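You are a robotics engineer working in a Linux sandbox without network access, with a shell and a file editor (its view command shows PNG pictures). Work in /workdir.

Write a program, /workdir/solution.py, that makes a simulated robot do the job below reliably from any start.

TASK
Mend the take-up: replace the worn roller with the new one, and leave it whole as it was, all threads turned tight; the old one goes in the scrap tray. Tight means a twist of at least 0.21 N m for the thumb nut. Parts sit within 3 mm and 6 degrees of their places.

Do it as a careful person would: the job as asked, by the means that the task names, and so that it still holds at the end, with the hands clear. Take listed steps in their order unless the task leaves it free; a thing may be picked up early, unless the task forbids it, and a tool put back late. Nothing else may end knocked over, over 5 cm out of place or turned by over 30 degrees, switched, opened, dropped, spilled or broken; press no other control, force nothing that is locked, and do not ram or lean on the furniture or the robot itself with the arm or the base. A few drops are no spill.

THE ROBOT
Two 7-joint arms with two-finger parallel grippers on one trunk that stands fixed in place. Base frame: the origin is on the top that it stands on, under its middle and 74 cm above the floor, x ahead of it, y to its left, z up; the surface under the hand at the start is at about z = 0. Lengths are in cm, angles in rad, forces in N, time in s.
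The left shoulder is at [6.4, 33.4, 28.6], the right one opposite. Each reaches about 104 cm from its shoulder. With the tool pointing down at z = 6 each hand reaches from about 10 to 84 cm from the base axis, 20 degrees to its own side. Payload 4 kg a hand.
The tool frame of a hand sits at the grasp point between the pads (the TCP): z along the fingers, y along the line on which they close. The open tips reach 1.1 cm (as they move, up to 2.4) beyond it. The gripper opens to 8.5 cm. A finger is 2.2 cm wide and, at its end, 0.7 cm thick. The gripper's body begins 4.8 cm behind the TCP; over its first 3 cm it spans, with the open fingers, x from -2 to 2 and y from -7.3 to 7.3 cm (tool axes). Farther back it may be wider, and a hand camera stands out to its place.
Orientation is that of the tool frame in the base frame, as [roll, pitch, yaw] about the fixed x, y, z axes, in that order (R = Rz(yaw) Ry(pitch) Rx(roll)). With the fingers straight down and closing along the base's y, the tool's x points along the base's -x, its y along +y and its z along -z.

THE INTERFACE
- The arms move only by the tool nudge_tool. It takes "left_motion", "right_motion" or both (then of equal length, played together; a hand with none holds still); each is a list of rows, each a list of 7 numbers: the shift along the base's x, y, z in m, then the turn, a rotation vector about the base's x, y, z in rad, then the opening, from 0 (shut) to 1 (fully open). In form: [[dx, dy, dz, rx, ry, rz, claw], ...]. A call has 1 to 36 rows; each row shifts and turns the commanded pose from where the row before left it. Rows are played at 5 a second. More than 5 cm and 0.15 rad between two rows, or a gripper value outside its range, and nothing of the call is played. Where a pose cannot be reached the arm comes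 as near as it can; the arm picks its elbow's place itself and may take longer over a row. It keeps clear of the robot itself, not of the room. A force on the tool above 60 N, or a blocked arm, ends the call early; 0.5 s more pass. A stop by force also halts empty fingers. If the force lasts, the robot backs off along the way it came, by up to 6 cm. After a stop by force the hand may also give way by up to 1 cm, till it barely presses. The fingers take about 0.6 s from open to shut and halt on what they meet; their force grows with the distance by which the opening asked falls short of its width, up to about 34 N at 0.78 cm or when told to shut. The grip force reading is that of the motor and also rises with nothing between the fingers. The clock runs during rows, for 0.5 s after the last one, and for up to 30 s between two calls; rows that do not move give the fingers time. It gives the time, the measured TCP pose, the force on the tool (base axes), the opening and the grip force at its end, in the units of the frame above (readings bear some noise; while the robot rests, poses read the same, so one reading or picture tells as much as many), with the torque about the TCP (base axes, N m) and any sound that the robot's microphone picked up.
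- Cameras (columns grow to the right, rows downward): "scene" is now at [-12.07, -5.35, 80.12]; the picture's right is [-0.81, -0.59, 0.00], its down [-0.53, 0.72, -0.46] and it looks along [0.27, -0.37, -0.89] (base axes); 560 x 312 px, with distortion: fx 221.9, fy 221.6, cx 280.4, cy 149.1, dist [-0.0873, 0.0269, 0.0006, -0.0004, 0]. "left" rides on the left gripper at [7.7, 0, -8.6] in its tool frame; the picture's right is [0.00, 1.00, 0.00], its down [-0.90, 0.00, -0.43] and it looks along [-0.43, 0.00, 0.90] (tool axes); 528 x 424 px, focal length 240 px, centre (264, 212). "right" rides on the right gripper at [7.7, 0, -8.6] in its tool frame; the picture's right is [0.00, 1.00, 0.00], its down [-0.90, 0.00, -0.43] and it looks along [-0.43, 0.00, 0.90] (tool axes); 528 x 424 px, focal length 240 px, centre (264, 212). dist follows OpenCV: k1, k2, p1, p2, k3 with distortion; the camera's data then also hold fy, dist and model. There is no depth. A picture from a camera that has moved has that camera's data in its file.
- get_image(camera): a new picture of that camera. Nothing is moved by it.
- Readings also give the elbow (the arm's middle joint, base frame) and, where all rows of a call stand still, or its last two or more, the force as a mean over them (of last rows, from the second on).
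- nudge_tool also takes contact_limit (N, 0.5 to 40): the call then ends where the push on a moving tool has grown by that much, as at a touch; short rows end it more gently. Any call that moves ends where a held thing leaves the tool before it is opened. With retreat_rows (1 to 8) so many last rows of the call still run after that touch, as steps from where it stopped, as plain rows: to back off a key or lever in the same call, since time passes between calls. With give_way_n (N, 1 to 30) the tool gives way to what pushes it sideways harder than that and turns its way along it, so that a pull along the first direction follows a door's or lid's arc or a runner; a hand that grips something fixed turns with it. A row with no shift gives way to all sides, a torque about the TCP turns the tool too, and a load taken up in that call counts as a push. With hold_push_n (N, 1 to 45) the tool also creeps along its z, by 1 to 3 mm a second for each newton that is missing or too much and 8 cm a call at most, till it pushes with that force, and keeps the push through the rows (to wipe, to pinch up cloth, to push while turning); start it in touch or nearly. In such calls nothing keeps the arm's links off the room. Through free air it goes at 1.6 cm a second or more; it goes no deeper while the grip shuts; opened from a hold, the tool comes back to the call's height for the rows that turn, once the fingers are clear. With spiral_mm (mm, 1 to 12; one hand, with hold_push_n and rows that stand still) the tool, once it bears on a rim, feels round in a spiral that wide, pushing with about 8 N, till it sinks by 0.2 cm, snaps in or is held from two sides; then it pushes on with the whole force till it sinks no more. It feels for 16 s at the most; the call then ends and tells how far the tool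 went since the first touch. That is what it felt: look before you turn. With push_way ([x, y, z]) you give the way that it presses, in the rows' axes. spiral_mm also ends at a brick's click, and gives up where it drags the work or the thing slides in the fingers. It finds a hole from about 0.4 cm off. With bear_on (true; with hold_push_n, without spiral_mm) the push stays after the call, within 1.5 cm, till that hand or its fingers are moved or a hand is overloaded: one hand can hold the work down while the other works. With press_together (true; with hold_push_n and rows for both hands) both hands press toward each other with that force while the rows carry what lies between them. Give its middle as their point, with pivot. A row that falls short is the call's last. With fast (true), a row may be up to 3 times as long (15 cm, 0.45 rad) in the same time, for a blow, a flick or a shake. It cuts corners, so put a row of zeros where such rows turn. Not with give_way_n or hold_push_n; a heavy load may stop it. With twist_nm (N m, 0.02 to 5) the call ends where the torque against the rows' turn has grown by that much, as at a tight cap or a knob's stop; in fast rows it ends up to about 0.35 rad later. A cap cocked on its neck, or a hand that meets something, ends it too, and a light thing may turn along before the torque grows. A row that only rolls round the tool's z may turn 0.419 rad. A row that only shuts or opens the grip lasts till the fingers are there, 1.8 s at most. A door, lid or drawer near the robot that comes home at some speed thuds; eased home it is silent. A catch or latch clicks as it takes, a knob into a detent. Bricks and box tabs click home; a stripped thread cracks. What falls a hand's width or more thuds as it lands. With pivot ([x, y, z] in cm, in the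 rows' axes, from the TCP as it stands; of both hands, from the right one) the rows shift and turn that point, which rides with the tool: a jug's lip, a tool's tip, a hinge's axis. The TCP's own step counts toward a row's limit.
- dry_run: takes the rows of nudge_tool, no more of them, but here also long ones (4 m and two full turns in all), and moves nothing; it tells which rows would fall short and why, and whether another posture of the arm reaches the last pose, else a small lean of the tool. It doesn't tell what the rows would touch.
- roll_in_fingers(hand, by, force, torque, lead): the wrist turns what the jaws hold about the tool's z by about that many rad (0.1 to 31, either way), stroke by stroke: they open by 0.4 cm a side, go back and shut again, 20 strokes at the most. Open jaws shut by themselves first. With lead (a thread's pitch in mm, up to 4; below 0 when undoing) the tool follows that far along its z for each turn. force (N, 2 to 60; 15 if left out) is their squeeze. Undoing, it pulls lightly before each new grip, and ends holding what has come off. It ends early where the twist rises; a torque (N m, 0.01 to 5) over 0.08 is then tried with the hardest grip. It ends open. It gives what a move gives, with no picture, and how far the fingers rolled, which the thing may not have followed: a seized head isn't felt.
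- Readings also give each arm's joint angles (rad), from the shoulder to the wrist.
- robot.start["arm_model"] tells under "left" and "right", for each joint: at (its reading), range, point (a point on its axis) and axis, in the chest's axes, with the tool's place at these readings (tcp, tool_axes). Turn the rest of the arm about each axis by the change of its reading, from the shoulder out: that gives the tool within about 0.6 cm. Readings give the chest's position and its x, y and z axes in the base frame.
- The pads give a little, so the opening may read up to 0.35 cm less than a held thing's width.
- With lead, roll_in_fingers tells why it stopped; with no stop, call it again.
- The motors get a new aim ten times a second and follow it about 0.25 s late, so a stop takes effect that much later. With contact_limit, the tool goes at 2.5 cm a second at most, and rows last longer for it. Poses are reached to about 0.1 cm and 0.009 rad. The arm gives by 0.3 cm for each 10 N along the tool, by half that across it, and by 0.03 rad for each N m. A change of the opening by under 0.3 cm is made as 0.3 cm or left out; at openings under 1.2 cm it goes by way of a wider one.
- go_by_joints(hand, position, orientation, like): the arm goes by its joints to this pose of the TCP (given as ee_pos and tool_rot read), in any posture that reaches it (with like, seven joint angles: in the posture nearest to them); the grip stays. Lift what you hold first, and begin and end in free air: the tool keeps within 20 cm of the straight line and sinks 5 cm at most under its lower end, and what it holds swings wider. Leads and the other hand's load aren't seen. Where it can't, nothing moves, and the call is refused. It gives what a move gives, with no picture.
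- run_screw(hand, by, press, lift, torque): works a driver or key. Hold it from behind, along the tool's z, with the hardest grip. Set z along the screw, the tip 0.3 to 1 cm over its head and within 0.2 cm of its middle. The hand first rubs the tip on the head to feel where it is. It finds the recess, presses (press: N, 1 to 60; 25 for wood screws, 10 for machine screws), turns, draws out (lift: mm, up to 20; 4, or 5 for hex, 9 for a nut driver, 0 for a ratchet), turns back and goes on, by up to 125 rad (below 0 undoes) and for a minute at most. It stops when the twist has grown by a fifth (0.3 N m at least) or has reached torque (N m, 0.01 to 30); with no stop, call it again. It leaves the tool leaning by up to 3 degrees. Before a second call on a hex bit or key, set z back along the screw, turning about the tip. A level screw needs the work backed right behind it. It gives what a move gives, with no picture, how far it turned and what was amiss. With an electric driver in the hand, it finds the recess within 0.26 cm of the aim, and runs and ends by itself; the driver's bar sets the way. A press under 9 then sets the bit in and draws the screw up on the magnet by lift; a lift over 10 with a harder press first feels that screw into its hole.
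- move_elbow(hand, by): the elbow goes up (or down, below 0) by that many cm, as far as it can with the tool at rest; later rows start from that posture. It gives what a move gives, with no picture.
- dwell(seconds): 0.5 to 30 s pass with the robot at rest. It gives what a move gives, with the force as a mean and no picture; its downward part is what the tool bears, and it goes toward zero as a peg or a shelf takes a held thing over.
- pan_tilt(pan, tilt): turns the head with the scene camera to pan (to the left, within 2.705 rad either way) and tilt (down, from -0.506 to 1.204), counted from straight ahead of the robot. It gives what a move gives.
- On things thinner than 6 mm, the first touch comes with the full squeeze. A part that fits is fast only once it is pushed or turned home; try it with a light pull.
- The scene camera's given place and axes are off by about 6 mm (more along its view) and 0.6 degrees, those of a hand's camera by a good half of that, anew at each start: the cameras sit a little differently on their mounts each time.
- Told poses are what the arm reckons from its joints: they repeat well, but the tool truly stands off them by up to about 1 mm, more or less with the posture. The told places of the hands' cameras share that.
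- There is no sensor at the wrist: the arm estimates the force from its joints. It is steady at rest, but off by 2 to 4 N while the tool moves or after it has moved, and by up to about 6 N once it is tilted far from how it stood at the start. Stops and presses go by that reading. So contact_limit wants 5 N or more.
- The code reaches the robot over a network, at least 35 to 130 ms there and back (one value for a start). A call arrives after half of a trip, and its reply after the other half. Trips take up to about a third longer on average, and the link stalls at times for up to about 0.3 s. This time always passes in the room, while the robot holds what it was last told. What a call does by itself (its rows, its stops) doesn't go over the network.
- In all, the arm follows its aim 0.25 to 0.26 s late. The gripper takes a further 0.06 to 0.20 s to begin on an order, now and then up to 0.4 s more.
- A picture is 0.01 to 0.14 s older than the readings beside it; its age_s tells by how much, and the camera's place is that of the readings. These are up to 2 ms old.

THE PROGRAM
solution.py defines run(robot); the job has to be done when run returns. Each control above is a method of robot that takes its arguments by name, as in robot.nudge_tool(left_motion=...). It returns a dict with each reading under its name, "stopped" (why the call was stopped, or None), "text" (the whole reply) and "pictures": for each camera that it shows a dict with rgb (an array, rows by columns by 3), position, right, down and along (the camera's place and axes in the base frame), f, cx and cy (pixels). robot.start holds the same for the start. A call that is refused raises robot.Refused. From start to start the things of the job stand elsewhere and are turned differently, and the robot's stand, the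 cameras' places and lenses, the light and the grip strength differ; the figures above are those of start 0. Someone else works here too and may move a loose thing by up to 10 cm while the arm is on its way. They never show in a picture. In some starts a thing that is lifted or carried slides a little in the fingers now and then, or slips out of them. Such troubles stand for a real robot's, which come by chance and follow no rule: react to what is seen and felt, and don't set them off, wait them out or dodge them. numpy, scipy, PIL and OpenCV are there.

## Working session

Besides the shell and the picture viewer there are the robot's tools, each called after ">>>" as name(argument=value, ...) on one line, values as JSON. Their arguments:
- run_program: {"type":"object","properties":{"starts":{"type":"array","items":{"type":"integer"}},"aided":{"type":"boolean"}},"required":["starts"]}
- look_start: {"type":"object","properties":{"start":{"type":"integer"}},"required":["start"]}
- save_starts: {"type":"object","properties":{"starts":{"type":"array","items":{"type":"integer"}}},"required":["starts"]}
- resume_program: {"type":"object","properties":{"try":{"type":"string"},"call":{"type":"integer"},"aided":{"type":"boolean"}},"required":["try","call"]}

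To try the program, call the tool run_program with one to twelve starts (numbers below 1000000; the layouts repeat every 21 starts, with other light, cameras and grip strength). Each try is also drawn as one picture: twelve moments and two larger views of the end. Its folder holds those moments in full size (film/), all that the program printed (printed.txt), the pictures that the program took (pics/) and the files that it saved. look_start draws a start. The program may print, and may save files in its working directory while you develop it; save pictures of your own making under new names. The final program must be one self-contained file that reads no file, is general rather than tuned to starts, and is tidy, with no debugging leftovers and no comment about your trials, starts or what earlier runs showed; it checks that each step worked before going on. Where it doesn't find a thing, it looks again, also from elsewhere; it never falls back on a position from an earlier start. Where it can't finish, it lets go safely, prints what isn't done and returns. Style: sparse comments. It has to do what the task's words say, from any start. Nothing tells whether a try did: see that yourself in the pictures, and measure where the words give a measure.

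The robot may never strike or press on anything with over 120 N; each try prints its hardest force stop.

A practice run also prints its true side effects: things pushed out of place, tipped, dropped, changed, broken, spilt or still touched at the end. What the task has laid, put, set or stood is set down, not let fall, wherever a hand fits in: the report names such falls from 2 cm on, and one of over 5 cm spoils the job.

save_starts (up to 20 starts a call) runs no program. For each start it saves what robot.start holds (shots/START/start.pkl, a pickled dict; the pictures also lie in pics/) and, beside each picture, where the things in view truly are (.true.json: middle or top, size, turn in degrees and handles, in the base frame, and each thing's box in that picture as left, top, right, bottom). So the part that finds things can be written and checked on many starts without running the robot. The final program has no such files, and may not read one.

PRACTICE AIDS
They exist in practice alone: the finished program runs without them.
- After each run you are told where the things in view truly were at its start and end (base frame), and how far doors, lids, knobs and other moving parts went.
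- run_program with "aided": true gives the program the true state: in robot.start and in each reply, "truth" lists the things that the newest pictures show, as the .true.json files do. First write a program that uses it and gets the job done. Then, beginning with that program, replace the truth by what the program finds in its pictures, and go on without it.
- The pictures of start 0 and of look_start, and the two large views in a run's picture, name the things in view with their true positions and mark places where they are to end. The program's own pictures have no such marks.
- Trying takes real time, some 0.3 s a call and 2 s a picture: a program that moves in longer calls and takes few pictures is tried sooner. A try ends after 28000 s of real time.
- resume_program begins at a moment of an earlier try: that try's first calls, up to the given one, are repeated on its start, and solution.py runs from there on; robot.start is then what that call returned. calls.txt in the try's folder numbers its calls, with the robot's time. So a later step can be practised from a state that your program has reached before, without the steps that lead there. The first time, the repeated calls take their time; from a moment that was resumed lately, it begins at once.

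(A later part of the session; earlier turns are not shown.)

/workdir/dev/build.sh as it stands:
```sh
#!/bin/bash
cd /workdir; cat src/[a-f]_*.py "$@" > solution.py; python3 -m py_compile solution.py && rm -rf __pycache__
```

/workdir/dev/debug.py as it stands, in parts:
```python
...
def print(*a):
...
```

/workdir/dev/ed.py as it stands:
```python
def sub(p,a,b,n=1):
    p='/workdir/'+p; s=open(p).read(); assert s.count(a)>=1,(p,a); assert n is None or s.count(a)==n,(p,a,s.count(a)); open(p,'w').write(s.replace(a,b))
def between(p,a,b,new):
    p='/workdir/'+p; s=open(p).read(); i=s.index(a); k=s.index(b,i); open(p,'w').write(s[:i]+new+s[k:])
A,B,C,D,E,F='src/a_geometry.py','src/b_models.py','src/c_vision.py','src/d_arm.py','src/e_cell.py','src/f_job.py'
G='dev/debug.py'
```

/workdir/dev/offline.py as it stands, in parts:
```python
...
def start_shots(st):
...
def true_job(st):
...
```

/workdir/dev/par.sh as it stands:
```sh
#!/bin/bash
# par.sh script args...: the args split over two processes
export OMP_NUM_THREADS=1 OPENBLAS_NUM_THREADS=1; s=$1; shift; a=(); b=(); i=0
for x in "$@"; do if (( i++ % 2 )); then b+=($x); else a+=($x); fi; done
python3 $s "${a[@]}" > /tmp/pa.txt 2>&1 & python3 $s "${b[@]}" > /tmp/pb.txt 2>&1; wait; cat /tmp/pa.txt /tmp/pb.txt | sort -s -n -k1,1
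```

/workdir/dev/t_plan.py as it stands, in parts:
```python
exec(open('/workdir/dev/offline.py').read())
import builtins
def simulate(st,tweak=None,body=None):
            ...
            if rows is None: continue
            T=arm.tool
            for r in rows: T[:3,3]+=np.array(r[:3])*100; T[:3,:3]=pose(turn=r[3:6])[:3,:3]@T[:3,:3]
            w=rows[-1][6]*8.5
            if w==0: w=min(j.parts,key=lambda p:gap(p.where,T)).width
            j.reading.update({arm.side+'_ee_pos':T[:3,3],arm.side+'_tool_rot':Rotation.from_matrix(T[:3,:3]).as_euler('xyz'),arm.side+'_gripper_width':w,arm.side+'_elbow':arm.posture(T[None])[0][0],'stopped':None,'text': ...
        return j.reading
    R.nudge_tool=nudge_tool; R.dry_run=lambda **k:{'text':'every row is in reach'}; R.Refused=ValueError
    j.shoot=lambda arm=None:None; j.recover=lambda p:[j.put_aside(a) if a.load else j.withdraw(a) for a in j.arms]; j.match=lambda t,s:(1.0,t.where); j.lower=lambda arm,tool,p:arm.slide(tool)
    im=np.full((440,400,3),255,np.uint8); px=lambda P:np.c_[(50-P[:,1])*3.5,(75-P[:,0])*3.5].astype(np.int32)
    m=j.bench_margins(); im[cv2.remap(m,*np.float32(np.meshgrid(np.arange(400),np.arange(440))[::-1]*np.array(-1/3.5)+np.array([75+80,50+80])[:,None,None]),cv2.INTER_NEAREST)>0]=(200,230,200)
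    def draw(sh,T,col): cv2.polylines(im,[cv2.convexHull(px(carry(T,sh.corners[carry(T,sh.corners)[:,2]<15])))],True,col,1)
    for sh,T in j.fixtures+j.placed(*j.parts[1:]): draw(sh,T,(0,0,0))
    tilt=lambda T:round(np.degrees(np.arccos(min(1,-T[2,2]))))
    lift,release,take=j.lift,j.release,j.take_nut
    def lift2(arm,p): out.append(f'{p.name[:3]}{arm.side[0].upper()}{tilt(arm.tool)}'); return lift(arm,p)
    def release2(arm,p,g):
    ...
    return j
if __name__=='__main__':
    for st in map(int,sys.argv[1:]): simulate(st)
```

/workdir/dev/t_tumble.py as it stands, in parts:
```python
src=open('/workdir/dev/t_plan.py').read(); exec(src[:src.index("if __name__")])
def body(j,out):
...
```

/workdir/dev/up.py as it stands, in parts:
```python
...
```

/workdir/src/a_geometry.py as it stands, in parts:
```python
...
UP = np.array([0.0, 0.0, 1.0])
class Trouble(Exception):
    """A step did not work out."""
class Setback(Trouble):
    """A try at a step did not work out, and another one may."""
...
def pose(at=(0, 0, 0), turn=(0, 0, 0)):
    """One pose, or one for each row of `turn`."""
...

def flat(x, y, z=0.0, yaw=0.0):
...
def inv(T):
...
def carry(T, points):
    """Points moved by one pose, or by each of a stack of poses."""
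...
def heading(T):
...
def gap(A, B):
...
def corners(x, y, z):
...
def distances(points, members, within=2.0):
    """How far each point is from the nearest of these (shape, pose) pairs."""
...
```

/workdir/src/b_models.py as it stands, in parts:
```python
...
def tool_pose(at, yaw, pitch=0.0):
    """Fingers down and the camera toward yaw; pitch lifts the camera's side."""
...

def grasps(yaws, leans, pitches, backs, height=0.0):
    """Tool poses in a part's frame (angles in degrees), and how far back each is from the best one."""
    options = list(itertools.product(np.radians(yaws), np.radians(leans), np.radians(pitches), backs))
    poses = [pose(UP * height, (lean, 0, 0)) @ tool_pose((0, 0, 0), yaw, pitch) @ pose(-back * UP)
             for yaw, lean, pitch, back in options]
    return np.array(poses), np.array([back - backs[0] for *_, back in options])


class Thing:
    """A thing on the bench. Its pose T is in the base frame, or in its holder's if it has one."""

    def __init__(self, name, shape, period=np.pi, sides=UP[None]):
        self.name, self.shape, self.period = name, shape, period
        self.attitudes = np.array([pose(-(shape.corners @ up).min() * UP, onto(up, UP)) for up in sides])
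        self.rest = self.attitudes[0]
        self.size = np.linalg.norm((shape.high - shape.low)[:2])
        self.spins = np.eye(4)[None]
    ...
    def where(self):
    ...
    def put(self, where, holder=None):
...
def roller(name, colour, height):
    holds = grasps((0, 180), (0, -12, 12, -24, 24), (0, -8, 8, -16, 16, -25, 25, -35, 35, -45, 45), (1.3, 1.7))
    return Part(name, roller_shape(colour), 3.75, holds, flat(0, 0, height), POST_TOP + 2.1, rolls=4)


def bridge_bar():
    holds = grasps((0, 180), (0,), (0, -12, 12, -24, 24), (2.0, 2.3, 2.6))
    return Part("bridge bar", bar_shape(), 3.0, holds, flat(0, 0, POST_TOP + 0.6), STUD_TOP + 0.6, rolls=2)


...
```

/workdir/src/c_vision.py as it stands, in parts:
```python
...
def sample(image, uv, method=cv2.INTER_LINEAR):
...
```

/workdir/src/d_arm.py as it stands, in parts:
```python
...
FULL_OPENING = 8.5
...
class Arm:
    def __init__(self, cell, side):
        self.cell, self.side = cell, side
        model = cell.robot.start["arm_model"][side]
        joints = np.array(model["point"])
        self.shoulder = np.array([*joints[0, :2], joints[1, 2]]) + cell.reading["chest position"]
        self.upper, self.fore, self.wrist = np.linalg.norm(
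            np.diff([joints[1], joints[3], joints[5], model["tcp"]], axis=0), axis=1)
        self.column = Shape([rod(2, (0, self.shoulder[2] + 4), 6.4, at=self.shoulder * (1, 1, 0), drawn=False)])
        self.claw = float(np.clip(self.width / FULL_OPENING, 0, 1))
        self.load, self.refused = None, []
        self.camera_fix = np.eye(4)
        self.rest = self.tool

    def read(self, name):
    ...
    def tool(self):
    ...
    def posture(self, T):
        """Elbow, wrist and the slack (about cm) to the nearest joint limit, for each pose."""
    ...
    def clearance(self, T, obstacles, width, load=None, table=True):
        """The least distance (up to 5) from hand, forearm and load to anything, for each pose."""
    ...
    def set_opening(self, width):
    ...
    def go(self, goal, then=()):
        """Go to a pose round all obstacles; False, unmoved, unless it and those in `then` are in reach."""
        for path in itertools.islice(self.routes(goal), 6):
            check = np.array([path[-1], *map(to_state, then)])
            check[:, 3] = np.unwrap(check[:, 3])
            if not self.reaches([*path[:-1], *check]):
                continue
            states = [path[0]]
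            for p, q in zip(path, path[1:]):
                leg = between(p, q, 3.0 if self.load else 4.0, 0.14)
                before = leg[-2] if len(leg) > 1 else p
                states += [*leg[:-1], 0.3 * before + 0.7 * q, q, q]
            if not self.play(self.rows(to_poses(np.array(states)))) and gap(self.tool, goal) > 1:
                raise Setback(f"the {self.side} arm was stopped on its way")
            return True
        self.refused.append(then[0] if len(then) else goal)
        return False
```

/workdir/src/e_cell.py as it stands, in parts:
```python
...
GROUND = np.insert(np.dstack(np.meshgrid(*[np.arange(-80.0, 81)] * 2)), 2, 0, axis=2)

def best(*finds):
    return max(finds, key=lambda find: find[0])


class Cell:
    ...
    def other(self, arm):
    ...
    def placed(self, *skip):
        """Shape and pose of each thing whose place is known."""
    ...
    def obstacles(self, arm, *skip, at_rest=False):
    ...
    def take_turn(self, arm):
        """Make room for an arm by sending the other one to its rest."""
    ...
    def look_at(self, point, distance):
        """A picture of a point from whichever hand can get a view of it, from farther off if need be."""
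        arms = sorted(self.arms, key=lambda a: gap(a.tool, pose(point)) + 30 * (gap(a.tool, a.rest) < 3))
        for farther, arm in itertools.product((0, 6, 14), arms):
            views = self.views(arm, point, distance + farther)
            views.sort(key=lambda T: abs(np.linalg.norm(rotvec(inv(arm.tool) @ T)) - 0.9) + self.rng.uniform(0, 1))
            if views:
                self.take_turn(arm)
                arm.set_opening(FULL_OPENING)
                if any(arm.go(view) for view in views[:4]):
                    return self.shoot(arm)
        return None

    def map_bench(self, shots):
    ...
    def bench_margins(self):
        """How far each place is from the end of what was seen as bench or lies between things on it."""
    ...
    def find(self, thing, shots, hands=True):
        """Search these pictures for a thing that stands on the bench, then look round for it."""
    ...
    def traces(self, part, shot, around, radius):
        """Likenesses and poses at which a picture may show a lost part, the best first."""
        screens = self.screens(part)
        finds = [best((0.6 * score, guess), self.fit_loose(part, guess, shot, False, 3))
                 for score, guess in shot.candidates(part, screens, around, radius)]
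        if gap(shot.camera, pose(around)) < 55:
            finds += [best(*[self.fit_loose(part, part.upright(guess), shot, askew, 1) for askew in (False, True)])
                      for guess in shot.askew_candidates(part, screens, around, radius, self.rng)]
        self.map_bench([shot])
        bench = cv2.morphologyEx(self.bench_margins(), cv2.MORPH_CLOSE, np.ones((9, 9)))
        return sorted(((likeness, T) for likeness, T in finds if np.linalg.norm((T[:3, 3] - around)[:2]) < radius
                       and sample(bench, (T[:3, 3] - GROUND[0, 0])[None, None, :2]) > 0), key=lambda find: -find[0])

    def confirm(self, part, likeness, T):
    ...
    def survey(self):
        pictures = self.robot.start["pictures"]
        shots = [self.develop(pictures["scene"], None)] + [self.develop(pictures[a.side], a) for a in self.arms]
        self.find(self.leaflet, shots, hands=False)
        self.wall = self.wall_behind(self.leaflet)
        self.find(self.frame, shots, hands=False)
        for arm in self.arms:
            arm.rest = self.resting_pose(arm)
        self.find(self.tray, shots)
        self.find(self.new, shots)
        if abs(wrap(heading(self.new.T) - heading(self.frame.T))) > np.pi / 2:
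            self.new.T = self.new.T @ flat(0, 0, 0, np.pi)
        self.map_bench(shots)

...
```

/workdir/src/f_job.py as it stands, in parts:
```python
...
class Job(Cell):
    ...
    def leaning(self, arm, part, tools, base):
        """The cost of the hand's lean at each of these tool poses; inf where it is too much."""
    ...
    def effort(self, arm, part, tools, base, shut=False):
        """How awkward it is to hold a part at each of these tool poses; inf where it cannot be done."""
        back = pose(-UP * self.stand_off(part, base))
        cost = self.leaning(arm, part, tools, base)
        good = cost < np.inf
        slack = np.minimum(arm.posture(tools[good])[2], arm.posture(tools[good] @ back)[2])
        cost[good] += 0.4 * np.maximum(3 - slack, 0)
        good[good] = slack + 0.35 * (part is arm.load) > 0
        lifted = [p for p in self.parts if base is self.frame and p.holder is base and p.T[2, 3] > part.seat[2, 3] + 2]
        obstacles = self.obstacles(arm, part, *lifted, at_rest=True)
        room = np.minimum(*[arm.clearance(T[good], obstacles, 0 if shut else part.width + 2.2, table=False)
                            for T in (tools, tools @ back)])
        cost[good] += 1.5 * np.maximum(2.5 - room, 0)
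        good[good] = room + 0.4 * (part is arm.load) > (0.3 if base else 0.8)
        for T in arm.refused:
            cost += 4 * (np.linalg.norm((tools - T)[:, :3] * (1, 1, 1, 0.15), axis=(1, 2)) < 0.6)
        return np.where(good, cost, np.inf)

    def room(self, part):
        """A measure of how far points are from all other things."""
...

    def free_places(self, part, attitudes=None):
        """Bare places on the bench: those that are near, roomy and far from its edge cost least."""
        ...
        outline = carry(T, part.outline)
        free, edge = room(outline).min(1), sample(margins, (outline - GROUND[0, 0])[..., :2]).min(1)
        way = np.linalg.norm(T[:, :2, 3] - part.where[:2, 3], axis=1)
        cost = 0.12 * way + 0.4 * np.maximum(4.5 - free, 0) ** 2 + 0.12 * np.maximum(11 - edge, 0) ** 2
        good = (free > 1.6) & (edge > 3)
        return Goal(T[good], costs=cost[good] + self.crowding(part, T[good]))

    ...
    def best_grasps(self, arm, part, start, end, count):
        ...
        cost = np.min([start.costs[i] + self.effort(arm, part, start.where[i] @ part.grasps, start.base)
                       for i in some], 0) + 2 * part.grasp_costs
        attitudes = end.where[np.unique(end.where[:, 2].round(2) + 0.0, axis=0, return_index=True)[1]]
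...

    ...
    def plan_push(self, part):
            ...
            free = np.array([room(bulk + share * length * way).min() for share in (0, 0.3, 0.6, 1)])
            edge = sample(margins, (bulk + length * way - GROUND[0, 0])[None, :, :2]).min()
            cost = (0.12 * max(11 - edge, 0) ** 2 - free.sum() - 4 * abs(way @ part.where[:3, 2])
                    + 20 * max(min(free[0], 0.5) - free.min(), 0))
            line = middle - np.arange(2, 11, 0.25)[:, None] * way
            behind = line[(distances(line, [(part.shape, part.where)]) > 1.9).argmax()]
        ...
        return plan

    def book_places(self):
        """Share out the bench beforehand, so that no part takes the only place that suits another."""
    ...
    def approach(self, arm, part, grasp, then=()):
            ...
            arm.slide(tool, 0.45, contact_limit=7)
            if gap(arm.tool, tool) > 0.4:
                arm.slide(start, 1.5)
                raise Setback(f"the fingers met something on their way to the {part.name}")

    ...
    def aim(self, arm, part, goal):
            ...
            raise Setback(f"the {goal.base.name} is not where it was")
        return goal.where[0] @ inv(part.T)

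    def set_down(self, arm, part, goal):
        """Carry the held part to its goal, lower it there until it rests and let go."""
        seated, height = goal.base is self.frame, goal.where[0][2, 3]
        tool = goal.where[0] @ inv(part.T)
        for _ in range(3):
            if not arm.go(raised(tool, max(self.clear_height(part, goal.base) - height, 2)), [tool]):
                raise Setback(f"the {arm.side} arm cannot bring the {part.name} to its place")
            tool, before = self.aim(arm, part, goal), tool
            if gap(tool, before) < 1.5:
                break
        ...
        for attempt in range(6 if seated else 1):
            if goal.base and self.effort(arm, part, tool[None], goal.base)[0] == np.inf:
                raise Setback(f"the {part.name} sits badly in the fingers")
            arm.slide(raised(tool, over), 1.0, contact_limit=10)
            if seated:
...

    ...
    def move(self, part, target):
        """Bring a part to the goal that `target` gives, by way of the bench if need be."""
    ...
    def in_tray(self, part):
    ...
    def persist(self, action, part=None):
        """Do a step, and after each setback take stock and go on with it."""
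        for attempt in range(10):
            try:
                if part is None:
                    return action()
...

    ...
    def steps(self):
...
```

```bash
cd /workdir && python3 - <<'EOF'
exec(open('dev/ed.py').read())
sub(F,'''            if goal.base and self.effort(arm, part, tool[None], goal.base)[0] == np.inf:
                raise Setback(f"the {part.name} sits badly in the fingers")
            arm.slide''','''            arm.slide''')
sub(F,'''        return goal.where[0] @ inv(part.T)

''','''        tool = goal.where[0] @ inv(part.T)
        if goal.base and self.effort(arm, part, tool[None], goal.base)[0] == np.inf:
            raise Setback(f"the {part.name} sits badly in the fingers")
        return tool

''')
sub(E,'''                self.take_turn(arm)
                arm.set_opening(FULL_OPENING)
''','''                self.take_turn(arm)
''')
EOF
cat > dev/t_moved.py <<'EOF'
src=open('/workdir/dev/t_plan.py').read(); exec(src[:src.index("if __name__")])
def body(j,out):
    """Each loose part is shifted by up to 10 cm when it is about to be taken."""
    rng=np.random.default_rng(st+int(os.environ.get('SEED',0))); j.book_places(); ap=j.approach; done=set()
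    def approach(arm,part,grasp,then=()):
        if part.holder is None and part not in done:
            done.add(part)
            for _ in range(200):
                a=rng.uniform(0,7); T=flat(*(rng.uniform(4,10)*np.array([np.cos(a),np.sin(a)])))@part.T
                r=j.room(part)(carry(T,part.bulk)).min()
                if 0.5<r<2.5 and sample(j.bench_margins(),(T[:2,3]-GROUND[0,0,:2])[None,None])[0,0]>2: break
            part.put(T); out.append('(m%.1f)'%r); raise Setback('')
        return ap(arm,part,grasp,then)
    j.approach=approach
    for name,f in list(j.steps())[2:]: f()
for st in map(int,sys.argv[1:]): simulate(st,body=body)
EOF
time dev/par.sh dev/t_moved.py $(seq 0 20) | sed 's/\[\.\]//g' | cut -c1-420
```

```text
0 157 firL0/0 67 secL0/0 briL0/0 steL0/0 worL0/0 (m1.7)  worL25/25 (m1.5)  newR0/0 newL0/0 (m2.1)  steL0/0 (m2.4)  briL0/0 (m1.6)  secL0/0 -67 (m0.8)  firL0/0 -157 26s
1 157 firL0/0 67 secL0/0 briL0/0 steL8/8 worL0/0 (m1.9)  worL25/25 (m1.1)  newR24/24 newL0/0 (m1.2)  steL12/12 (m0.6)  briL12/12 (m1.4)  secL0/0 -67 (m2.5)  firR45/45 firL0/0 -157 20s
2 67 firL0/0 157 secL0/0 briL0/0 steL0/0 worL0/0 (m0.7)  worR0/0 (m1.0)  newR25/25 newL0/0 (m2.4)  steL0/0 (m1.7)  briL24/24 (m1.8)  secL0/0 -157 (m1.5)  firL0/0 -112 32s
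3 157 firL0/0 157 secL0/0 briL0/0 steL0/0 worL0/0 (m0.8)  worR14/14 (m2.3)  newR8/8 newL0/0 (m0.9)  steL16/16 (m1.2)  briR12/12 briL0/0 (m1.3)  secL20/20 -157 (m1.9)  FAIL no arm can take the first thumb nut where it has to go 31s
4 157 firL0/0 157 secL0/0 briL0/0 steL0/0 worL0/0 (m1.9)  worR0/0 (m1.3)  newR0/0 newL0/0 (m1.8)  steL16/16 (m1.0)  briL0/0 (m2.0)  secL0/0 -157 (m1.2)  FAIL no arm can take the first thumb nut where it has to go 23s
5 157 firL0/0 67 secL0/0 briL0/0 steL0/0 worL0/0 (m1.5)  pushL0 worR0/0 (m1.9)  newL14/14 (m0.6)  steL14/14 (m0.7)  pushR0 pushR0 briL0/0 (m1.2)  secL20/20 -67 (m2.3)  firL0/0 -157 28s
6 157 firL0/0 67 secL0/0 briL0/0 steL0/0 worL0/0 (m2.4)  worR25/25 (m0.9)  newL14/14 (m0.8)  steL0/0 (m0.9)  briL0/0 (m2.0)  secL20/20 -67 (m2.1)  firL0/0 -157 22s
7 157 firL0/0 67 secL0/0 briL0/0 steL0/0 worL0/0 (m0.9)  worR8/8 (m2.4)  newR25/25 newL12/12 (m1.6)  steL8/8 (m0.5)  briL0/0 (m0.8)  secR45/45 secL0/0 -67 (m2.1)  FAIL no arm can take the first thumb nut where it has to go 31s
8 157 firR0/0 157 secR0/0 briR0/0 steR8/8 worR12/12 (m1.3)  newL0/0 newR12/12 (m1.2)  steR20/20 (m0.5)  briR0/0 (m2.0)  secR20/20 -157 (m0.8)  firR20/20 -157 20s
9 157 firL0/0 157 secL0/0 briL0/0 steL0/0 worL0/0 (m2.0)  worR24/24 (m2.1)  newL14/14 (m2.4)  steL8/8 (m0.7)  briL0/0 (m1.0)  secL0/0 -157 (m1.9)  FAIL no arm can take the first thumb nut where it has to go 23s
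10 157 firL0/0 67 secL0/0 briL0/0 steL0/0 worL0/0 (m2.1)  worR0/0 (m0.7)  newL14/14 (m2.5)  steL0/0 (m1.2)  briL0/0 (m2.1)  secL0/0 -67 (m2.0)  firL0/0 -157 18s
11 157 firL0/0 157 secL0/0 briL0/0 steL0/0 worL0/0 (m1.0)  pushL0 worR0/0 (m0.9)  newL14/14 (m1.9)  steL0/0 (m2.1)  briL24/24 (m2.5)  secL0/0 -157 (m1.1)  firL20/20 -157 25s
12 157 firL0/0 157 secL0/0 briL0/0 steL0/0 worL0/0 (m1.4)  pushL0 worR34/34 worR0/0 (m1.0)  newL14/14 (m1.2)  steL25/25 steL0/0 (m1.6)  briL0/0 (m0.6)  secL0/0 -157 (m0.8)  FAIL no arm can take the first thumb nut where it has to go 30s
13 157 firL0/0 157 secL0/0 briL12/12 steL0/0 worL0/0 (m1.8)  worR8/8 (m0.8)  pushR0 newR25/25 newL0/0 (m1.3)  steL0/0 (m2.5)  briR12/12 briL0/0 (m1.8)  secL0/0 -157 (m1.9)  firL20/20 -157 21s
14 157 firL0/0 157 secL0/0 briL0/0 steL8/8 worL14/14 (m0.9)  pushR0 pushR17 pushL17 pushR17 pushL17 pushR17 pushL17 pushR17 pushL17 FAIL the worn roller could not be brought to its place 35s
15 157 firL0/0 67 secL0/0 briL0/0 steL0/0 worL0/0 (m1.5)  pushL0 worR0/0 (m2.4)  newR25/25 newL0/0 (m0.9)  steL0/0 (m0.5)  briL0/0 (m1.2)  secR35/35 secL0/0 -67 (m1.1)  firL20/20 -157 40s
16 157 firL0/0 157 secL0/0 briL0/0 steL8/8 worL0/0 (m1.0)  worR12/12 (m2.3)  newR0/0 newL0/0 (m2.3)  steL0/0 (m0.7)  briL24/24 (m2.1)  secL0/0 -157 (m2.0)  firL0/0 -157 20s
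17 157 firL0/0 67 secL0/0 briL0/0 steL0/0 worL0/0 (m1.2)  worR0/0 (m2.2)  newR25/25 newL0/0 (m2.4)  steL0/0 (m2.3)  briL0/0 (m1.6)  secL20/20 -67 (m1.8)  firL20/20 -157 29s
18 157 firL0/0 157 secL0/0 briL0/0 steL0/0 worL0/0 (m1.7)  worR0/0 (m1.0)  newL12/12 (m0.9)  steL0/0 (m2.1)  briL0/0 (m2.3)  secR20/20 secL0/0 -157 (m0.9)  FAIL no arm can take the first thumb nut where it has to go 35s
19 67 firR0/0 157 secR0/0 briR0/0 steR0/0 worR12/12 (m0.8)  newR25/25 newR0/0 (m2.3)  steR0/0 (m1.2)  briR12/12 (m1.3)  secR0/0 -157 (m1.4)  firL55/55 firR0/0 -67 23s
20 157 firL0/0 157 secL0/0 briL0/0 steL0/0 worL0/0 (m2.0)  worL29/29 worR0/0 (m1.4)  newL12/12 (m1.0)  steL0/0 (m1.5)  briL0/0 (m2.3)  secL0/0 -157 (m1.7)  firL0/0 -157 21s
real	4m40.002s
user	9m3.674s
sys	0m1.389s
```

```bash
cd /workdir && cat > dev/t_map.py <<'EOF'
exec(open('/workdir/dev/offline.py').read())
for st in map(int,sys.argv[1:]):
    j=true_job(st); j.map_bench(start_shots(st).values()); j.book_places(); booked=[(p.shape,p.booked) for p in j.parts if p.booked is not None]
    j.worn.put(j.in_tray(j.worn).where[0],j.tray); j.new.T,j.new.holder=j.new.seat,j.frame
    im=np.full((420,480,3),255,np.uint8); S=6; px=lambda P:np.c_[(28-P[:,1])*S,(50-P[:,0])*S].astype(np.int32)
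    n=j.nuts[0]; m=j.bench_margins()
    for x in range(-18,48,2):
        for y in range(-48,26,2):
            n.put(flat(x,y,1.1)); 
            if m[y+80,x+80]<1 or j.room(n)(carry(n.T,n.bulk)).min()<0.3: continue
            G=n.T@n.grasps; ok=[j.effort(a,n,G,None).min() for a in (j.worker,j.other(j.worker))]
            col=(0,200,0) if ok[0]<3 else (160,255,160) if ok[0]<np.inf else (255,200,100) if ok[1]<np.inf else (0,0,255)
            c=px(n.T[None,:3,3])[0]; cv2.rectangle(im,c-5,c+5,col,-1)
    def draw(sh,T,col): cv2.polylines(im,[cv2.convexHull(px(carry(T,sh.corners[carry(T,sh.corners)[:,2]<15])))],True,col,1)
    for sh,T in j.fixtures+j.placed(*j.parts)+booked: draw(sh,T,(0,0,0))
    cv2.putText(im,str(st),(5,20),0,0.7,(0,0,255),2); cv2.imwrite(f'/tmp/map{st}.png',im)
EOF
time dev/par.sh dev/t_map.py 3 4 7 9 12 18; python3 dev/up.py /tmp/m.png 1 c3 /tmp/map{3,4,7,9,12,18}.png
```

```text
real	1m53.766s
user	3m44.026s
sys	0m0.531s
```

View /tmp/m.png

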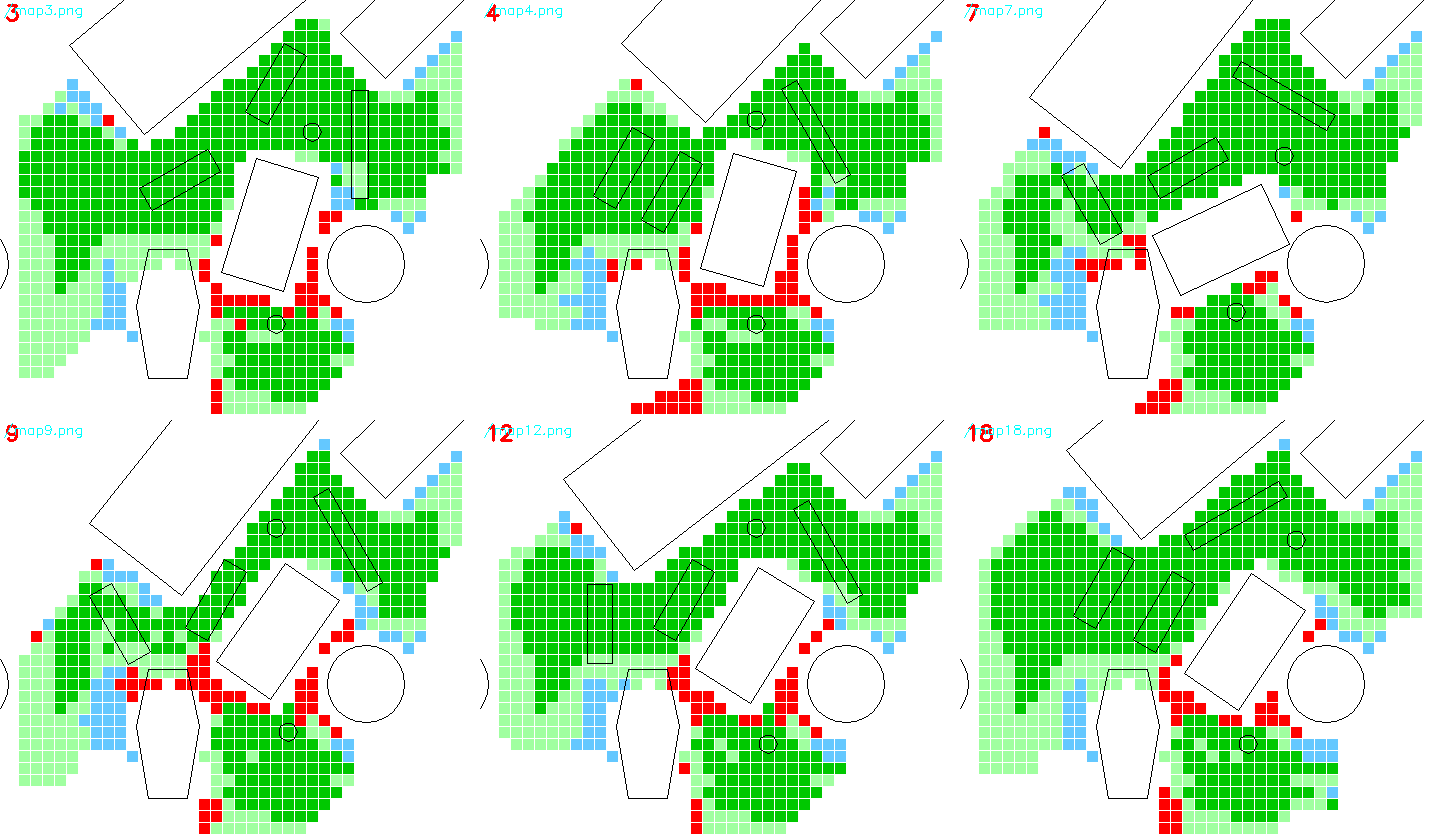

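```bash
cd /workdir && python3 - <<'EOF'
exec(open('dev/ed.py').read())
sub(F,'''    def free_places(self, part, attitudes=None):''','''    def cramped(self):
        """For each place, how much of the bench round it lies in narrow gaps between tall things."""
        tall = self.fixtures + [(self.frame.shape, self.frame.T)]
        gaps = np.sort([distances(GROUND + 9 * UP, [member], 12) for member in tall], 0)
        return cv2.blur(np.float32((gaps[0] > 0) & (gaps[0] + gaps[1] < 13)), (19, 19))

    def free_places(self, part, attitudes=None):''')
sub(F,'''        free, edge = room(outline).min(1), sample(margins, (outline - GROUND[0, 0])[..., :2]).min(1)
''','''        free, edge = room(outline).min(1), look_up(margins, outline).min(1)
''')
sub(F,'''        good = (free > 1.6) & (edge > 3)
''','''        cost += 25 * look_up(self.cramped(), outline).mean(1)
        good = (free > 1.6) & (edge > 3)
''')
sub(F,'''            edge = sample(margins, (bulk + length * way - GROUND[0, 0])[None, :, :2]).min()
            cost = (0.12 * max(11 - edge, 0) ** 2 - free.sum() - 4 * abs(way @ part.where[:3, 2])
                    + 20 * max(min(free[0], 0.5) - free.min(), 0))
''','''            edge = look_up(margins, bulk + length * way).min()
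            after = min(self.effort(arm, part, pose(length * way) @ part.where @ part.grasps, None).min() for arm in self.arms)
            cost = (min(after, self.rng.uniform(20, 26)) + 0.12 * max(11 - edge, 0) ** 2 - 0.5 * free.sum()
                    - 4 * abs(way @ part.where[:3, 2]) + 20 * max(min(free[0], 0.5) - free.min(), 0))
''')
sub(E,'''def best(*finds):''','''def look_up(chart, points):
    """Values from a chart of the ground."""
    return sample(chart, np.atleast_2d(points[..., 0])[..., None] * (1, 0) + np.atleast_2d(points[..., 1])[..., None] * (0, 1) - GROUND[0, 0, :2])


def best(*finds):''')
between(E,'def look_up','def best(','''def look_up(chart, points):
    """What a chart of the ground holds at these points."""
    column, row = np.moveaxis(np.clip(np.rint(points - GROUND[0, 0]).astype(int), 0, len(GROUND) - 1), -1, 0)[:2]
    return chart[row, column]


''')
sub(E,'''        return sorted(((likeness, T) for likeness, T in finds if np.linalg.norm((T[:3, 3] - around)[:2]) < radius
                       and sample(bench, (T[:3, 3] - GROUND[0, 0])[None, None, :2]) > 0), key=lambda find: -find[0])
''','''        finds = [(likeness, T) for likeness, T in finds
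                 if np.linalg.norm((T[:3, 3] - around)[:2]) < radius and look_up(bench, T[:3, 3]) > 0]
        return sorted(finds, key=lambda find: -find[0])
''')
EOF
time dev/par.sh dev/t_moved.py $(seq 0 20) | sed 's/\[\.\]//g; s/[a-zA-Z]*0\/0 //g' | cut -c1-300;  python3 dev/up.py /tmp/m.png 0.6 c7 /tmp/plan{0..20}.png
```

```text
0 157 67 (m1.3)  (m1.5)  (m1.7)  steL8/8 (m1.0)  pushL0 (m1.6)  -67 (m0.7)  -157 27s
1 157 67 (m1.3)  (m1.1)  newR25/25 (m1.1)  steL8/8 (m0.9)  (m1.0)  -67 (m2.0)  -157 16s
2 67 157 (m0.8)  worR14/14 (m1.0)  newR25/25 (m1.8)  (m2.2)  (m1.7)  -157 (m2.2)  -112 29s
3 157 157 (m1.8)  (m2.1)  newR8/8 (m0.8)  steR29/29 (m1.1)  (m1.9)  -157 (m2.0)  -157 25s
4 157 157 (m1.2)  pushR0 (m2.0)  (m1.5)  steL20/20 (m1.1)  pushR17 (m0.7)  secL20/20 -157 (m2.2)  firL20/20 -157 27s
5 157 67 (m0.9)  (m1.4)  newL14/14 (m0.7)  steR42/42 (m1.2)  (m2.3)  -67 (m1.6)  -157 21s
6 157 67 (m0.6)  worL25/25 (m1.3)  newR8/8 (m1.3)  steL29/29 (m1.2)  (m0.5)  -67 (m0.9)  firL20/20 -157 20s
7 157 67 briL12/12 (m1.4)  worL25/25 (m2.4)  newR25/25 (m0.9)  steL24/24 (m1.8)  pushR17 briL12/12 (m1.4)  -67 (m1.0)  -157 24s
8 157 157 steR8/8 worR12/12 (m1.3)  newR12/12 (m1.9)  steR8/8 (m0.7)  (m0.5)  -157 (m1.4)  -157 17s
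9 157 157 (m1.2)  worL25/25 (m0.5)  (m0.7)  (m0.6)  pushL0 (m1.4)  secL20/20 -157 (m1.4)  -157 26s
10 157 67 briL12/12 (m1.5)  worL24/24 (m1.2)  newL14/14 (m0.5)  (m0.5)  (m1.8)  secL20/20 -67 (m1.1)  firL20/20 -157 15s
11 157 157 (m1.7)  worR34/34 (m0.9)  newL14/14 (m2.5)  (m1.2)  briL24/24 (m1.7)  -157 (m1.9)  -157 19s
12 157 157 (m1.5)  (m0.7)  newL14/14 (m1.9)  (m2.1)  (m0.7)  -157 (m0.6)  -157 19s
13 157 157 steL8/8 (m0.7)  worR12/12 (m1.5)  newL12/12 (m0.9)  steL8/8 (m0.8)  briR12/12 (m1.4)  secL20/20 -157 (m2.3)  -157 14s
14 157 157 worL14/14 (m0.9)  pushR0 pushR17 pushL17 pushR17 pushL17 pushR17 pushL17 pushR17 pushL17 FAIL the worn roller could not be brought to its place 48s
15 157 67 (m1.0)  (m1.2)  (m1.1)  (m2.3)  (m2.3)  -67 (m1.3)  firR20/20 -157 32s
16 157 157 briL12/12 steL8/8 (m0.9)  worR12/12 (m2.0)  newL14/14 (m1.7)  (m1.9)  briL24/24 (m0.7)  -157 (m1.1)  -157 17s
17 157 67 (m1.5)  (m2.2)  newR25/25 (m1.0)  (m2.0)  (m1.8)  -67 (m0.7)  -157 25s
18 157 157 (m1.6)  (m1.0)  newL12/12 (m0.9)  (m0.7)  (m0.8)  secL20/20 -157 (m1.4)  -157 22s
19 67 157 worR12/12 (m0.8)  newR25/25 (m1.2)  (m0.8)  briR12/12 (m0.9)  -157 (m1.4)  firL20/20 -67 27s
20 157 157 (m1.8)  (m1.4)  newL12/12 (m1.0)  (m1.2)  pushR0 (m0.7)  secL20/20 -157 (m1.3)  firR20/20 -157 28s
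real	4m29.382s
user	8m12.497s
sys	0m1.094s
```

```bash
cd /workdir && export OMP_NUM_THREADS=1 OPENBLAS_NUM_THREADS=1; cat > /tmp/t1.py <<'EOF'
import sys; sys.argv=sys.argv[:1]
exec(open('/workdir/dev/t_moved.py').read())
st=14
def tw(j):
    pp=j.plan_push
    def f(p):
        r=pp(p); builtins.print('push',p.where[:3,3].round(1),np.degrees(heading(p.where)).round(),r[0].side,r[2].round(1),[round(j.effort(a,p,p.where@p.grasps,None).min(),1) for a in j.arms]); 
        if len(L)>2: raise Trouble('x')
        L.append(1); return r
    j.plan_push=f
L=[]
j=simulate(14,tweak=tw,body=body)
for t in j.things: print(t.name,t.where[:3,3].round(1),np.degrees(heading(t.where)).round())
EOF
python3 /tmp/t1.py | cut -c1-200
```

```text
push [4.4 6.9 2.1] -60.0 right [ 2.  -3.5  0. ] [np.float64(inf), np.float64(inf)]
push [6.1 3.9 2.1] -60.0 right [ 2.  -3.5  0. ] [np.float64(inf), np.float64(inf)]
push [7.8 1.  2.1] -60.0 left [-2.   3.5  0. ] [np.float64(inf), np.float64(inf)]
push [6.1 4.  2.1] -60.0 right [ 2.  -3.5  0. ] [np.float64(inf), np.float64(inf)]
14 157 firL0/0 157 secL0/0 briL0/0 steL0/0 worL14/14 (m0.9) [.] pushR0 pushR17 pushL17 FAIL x 26s
leaflet [31.9 -6.3  0. ] -45.0
take-up [ 11.6 -16.1   0. ] -13.0
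scrap tray [ 47.2 -39.    0. ] -45.0
new roller [ 35.3 -47.3   2.1] -24.0
worn roller [6.1 4.  2.1] -60.0
steel roller [ 24.  -34.    2.1] -90.0
bridge bar [ -6.  -20.    0.6] 150.0
first thumb nut [ 28.  -22.    1.1] -60.0
second thumb nut [ 32.  -30.    1.1] 150.0
```

View /tmp/m.png

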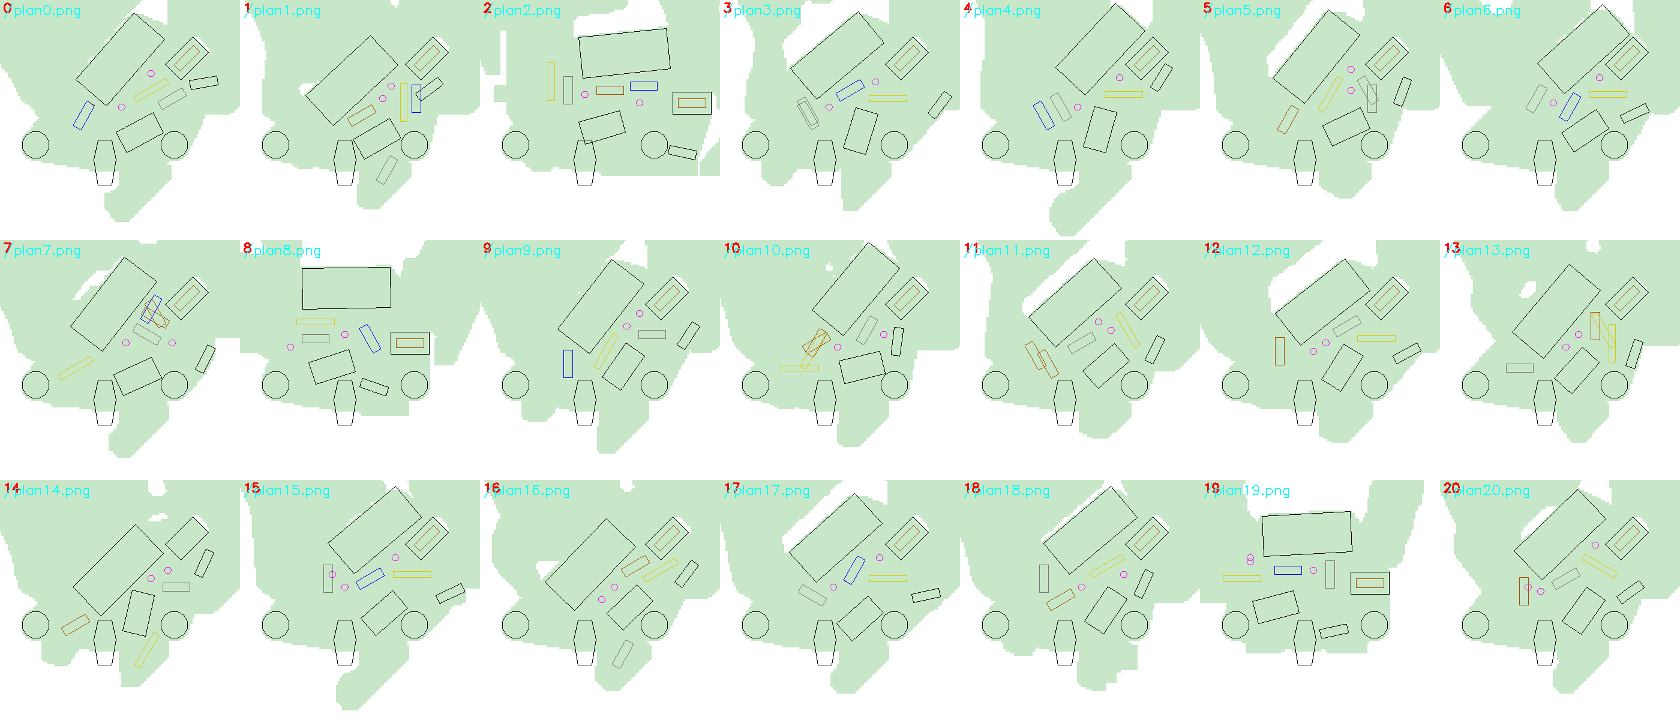

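```bash
cd /workdir && python3 - <<'EOF'
exec(open('dev/ed.py').read())
between(B,'def grasps(yaws','class Thing','''def grasps(yaws, leans, pitches, backs, shifts=(0,), height=0.0):
    """Tool poses in a part's frame (angles in degrees), and the cost of each one's poorer hold."""
    options = list(itertools.product(np.radians(yaws), np.radians(leans), np.radians(pitches), backs, shifts))
    poses = [pose((shift, 0, height), (lean, 0, 0)) @ tool_pose((0, 0, 0), yaw, pitch) @ pose(-back * UP)
             for yaw, lean, pitch, back, shift in options]
    return np.array(poses), np.array([2 * (back - backs[0]) + 4 * abs(shift) for *_, back, shift in options])


''')
sub(B,'''    holds = grasps((0, 180), (0, -12, 12, -24, 24), (0, -8, 8, -16, 16, -25, 25, -35, 35, -45, 45), (1.3, 1.7))
''','''    pitches = (0, -8, 8, -16, 16, -25, 25, -35, 35, -45, 45)
    holds = grasps((0, 180), (0, -12, 12, -24, 24), pitches, (1.3, 1.7), (0, -3.3, 3.3))
''')
sub(B,"(0, -12, 12, -24, 24), (2.0, 2.3, 2.6))","(0, -12, 12, -24, 24, -36, 36), (2.0, 2.3, 2.6), (0, -3, 3, -6, 6))")
sub(F,"for i in some], 0) + 2 * part.grasp_costs","for i in some], 0) + part.grasp_costs * (1 + (end.base is self.frame))")
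EOF
cat > dev/t_drop.py <<'EOF'
src=open('/workdir/dev/t_plan.py').read(); exec(src[:src.index("if __name__")])
def body(j,out):
    """Long parts that lie anywhere round the frame."""
    rng=np.random.default_rng(st+int(os.environ.get('SEED',0))); j.book_places()
    for p in j.nuts+[j.bar,j.steel]: p.put(p.booked)
    j.worn.put(j.in_tray(j.worn).where[0],j.tray); j.new.T,j.new.holder=j.new.seat,j.frame
    for n in (j.bar,j.steel)*2:
        while True:
            xy=j.frame.T[:2,3]+rng.normal(0,9,2); T=flat(*xy,0,rng.uniform(0,7))@n.rest
            if j.room(n)(carry(T,n.bulk)).min()>0.1 and look_up(j.bench_margins(),T[:3,3])>2: break
        n.put(T); out.append('| r%.1f'%j.room(n)(carry(T,n.bulk)).min())
        try: j.persist(lambda p:j.move(p,j.in_frame),n)
        except Exception as e: out.append('FAIL %s %s %d'%(str(e)[:12],np.round(xy),np.degrees(heading(T))))
        n.put(n.booked if n.booked is not None else j.free_places(n).poses[0])
for st in map(int,sys.argv[1:]): simulate(st,body=body)
EOF
time dev/par.sh dev/t_drop.py $(seq 0 20) | sed 's/\[\.\]//g; s/[a-zA-Z]*0\/0 //g' | cut -c1-300
```

```text
0 | r5.9 briL12/12 | r0.9 steL14/14 | r0.6 briL12/12 | r4.7 steL8/8 16s
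1 | r0.1 pushL0 FAIL no arm can t [  2. -18.] -59 | r0.9 steL14/14 | r5.5 briL24/24 | r5.3 steL14/14 16s
2 | r3.3 briL24/24 | r0.8 steL12/12 | r2.2 briL12/12 | r1.0 steR29/29 21s
3 | r4.7 briL12/12 | r4.3 | r0.4 briL12/12 | r2.2 steL16/16 16s
4 | r0.1 briR24/24 | r4.8 | r0.4 briR36/36 | r0.9 steL8/8 17s
5 | r3.2 | r3.9 steL8/8 | r1.2 briL12/12 | r2.3 13s
6 | r0.6 | r0.5 | r4.3 | r1.0 steR14/14 17s
7 | r5.7 | r3.1 | r1.7 pushL0 | r0.3 steL12/12 17s
8 | r2.6 | r3.4 steR8/8 | r1.2 | r3.2 steR16/16 18s
9 | r2.0 | r0.2 steL14/14 | r1.6 briL24/24 | r0.2 steL8/8 13s
10 | r0.7 briL12/12 | r4.7 steL16/16 | r0.5 | r1.2 steL8/8 13s
11 | r1.4 briL12/12 | r3.8 | r0.4 pushL17 FAIL no arm can t [  3. -18.] 98 | r0.3 steL14/14 20s
12 | r2.1 | r0.1 pushL0 FAIL no arm can t [  2. -19.] -53 | r0.1 | r4.2 27s
13 | r7.1 briR12/12 | r0.3 steL12/12 | r3.9 briL12/12 | r2.0 steL14/14 12s
14 | r7.2 briR24/24 briL24/24 | r1.9 steL8/8 | r0.3 | r0.3 steR42/42 11s
15 | r0.7 briR36/36 | r0.3 | r1.9 | r0.2 18s
16 | r1.2 | r3.5 steL12/12 | r1.2 | r3.9 13s
17 | r6.8 briL12/12 | r1.3 | r3.3 briL24/24 | r2.2 19s
18 | r3.7 briL12/12 | r0.8 | r1.1 | r1.2 steL12/12 19s
19 | r0.8 briL12/12 | r1.3 | r1.4 | r4.2 16s
20 | r3.8 briL12/12 | r0.8 steR8/8 | r3.8 briL24/24 | r4.6 steL20/20 18s
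real	3m10.133s
user	5m45.636s
sys	0m1.084s
```

```bash
cd /workdir && export OMP_NUM_THREADS=1 OPENBLAS_NUM_THREADS=1; cat > /tmp/t1.py <<'EOF'
exec(open('/workdir/dev/offline.py').read())
for st,name,xy,yaw in[(1,'bar',(2,-18),-59),(11,'bar',(3,-18),98),(12,'steel',(2,-19),-53),(14,'worn',(4.4,6.9),-60),(3,'n',(0.1,-18.1),0),(4,'n',(2,-16),0),(9,'n',(4,-22),0),(9,'n',(8,-6),0),(18,'n',(4,-10),0)]:
    j=true_job(st); p=getattr(j,name) if name!='n' else j.nuts[0]
    if name!='n':
        for k,q in enumerate(j.nuts+[j.bar]): q.put(flat(30+5*k,30,1))
    p.put(flat(*xy,0,np.radians(yaw))@p.rest); out=[]
    for arm in j.arms:
        G=p.T@p.grasps; G=G[j.leaning(arm,p,G,None)<np.inf]; back=pose(-8*UP)
        G=G[np.minimum(arm.posture(G)[2],arm.posture(G@back)[2])>0]; ob=j.obstacles(arm,p,at_rest=True)
        if not len(G): out.append('-'); continue
        for w in(2.2,1.0):
            r=np.array([np.minimum(*[arm.clearance(T,[o],p.width+w,table=False) for T in(G,G@back)]) for o in ob]); k=r.min(0).argmax()
            out.append('%s w%.1f %.1f %s'%(arm.side[0],w,r.min(0)[k],np.flatnonzero(r[:,k]<0.8)))
    print(st,name,'%.1f'%j.room(p)(carry(p.T,p.bulk)).min(),out)
EOF
python3 /tmp/t1.py
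```

```text
1 bar 0.1 ['l w2.2 -0.8 [ 2  6  9 10]', 'l w1.0 -0.8 [ 2  6  9 10]', '-']
11 bar -0.1 ['l w2.2 0.4 [6]', 'l w1.0 0.4 [6]', 'r w2.2 -0.4 [0 6]', 'r w1.0 -0.5 [0 6]']
12 steel 0.0 ['l w2.2 0.5 [6]', 'l w1.0 0.7 [6]', 'r w2.2 0.3 [0 6]', 'r w1.0 0.3 [0 6]']
14 worn 0.9 ['l w2.2 -0.3 [0]', 'l w1.0 -0.3 [0]', 'r w2.2 2.2 []', 'r w1.0 2.3 []']
3 n 0.1 ['l w2.2 0.2 [0 6]', 'l w1.0 0.1 [0 6]', 'r w2.2 -2.0 [ 6  9 10 11]', 'r w1.0 -2.0 [ 6  9 10 11]']
4 n 0.0 ['l w2.2 0.2 [6]', 'l w1.0 -0.1 [6]', 'r w2.2 -1.9 [ 0  6  9 10 11]', 'r w1.0 -2.0 [ 0  6  9 10 11]']
9 n 1.7 ['l w2.2 -0.3 [2 4 6]', 'l w1.0 -0.3 [2 4 6]', 'r w2.2 -2.2 [ 0  6  9 10 11]', 'r w1.0 -2.2 [ 0  6  9 10 11]']
9 n 0.6 ['l w2.2 -0.1 [0 6]', 'l w1.0 -0.1 [6]', 'r w2.2 -0.1 [0 6]', 'r w1.0 -0.2 [0 5 6]']
18 n 0.7 ['l w2.2 0.4 [ 0  6 11]', 'l w1.0 0.4 [ 0  6 11]', 'r w2.2 -0.8 [ 0  4  5  6  9 10]', 'r w1.0 -0.6 [0 4 5 6 9]']
```

```bash
cd /workdir && python3 - <<'EOF'
exec(open('dev/ed.py').read())
between(F,'        cost[good] += 1.5 * np.maximum(2.5 - room, 0)','    def room(self','''        cost[good] += 1.5 * np.maximum(2.5 - room, 0) + 30 * np.maximum(0.8 - room, 0) * (base is None)
        good[good] = room + 0.4 * (part is arm.load) > (0.3 if base else 0.1)
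        failures = sum(np.linalg.norm((tools - T)[:, :3] * (1, 1, 1, 0.15), axis=(1, 2)) < 0.6 for T in arm.failed)
        return np.where(good & (failures < 3), cost + 4 * failures, np.inf)

''')
sub(D,'self.load, self.refused = None, []','self.load, self.failed = None, []')
sub(D,'self.refused.append(','self.failed.append(')
sub(F,'''            if gap(arm.tool, tool) > 0.4:
''','''            if gap(arm.tool, tool) > 0.4:
                arm.failed.append(part.where @ grasp)
''')
sub(F,'''        for attempt in range(10):
            try:
                if part is None:''','''        for arm in self.arms:
            arm.failed.clear()
        for attempt in range(10):
            try:
                if part is None:''')
EOF
dev/build.sh dev/debug.py
```

```text
(no output)
```

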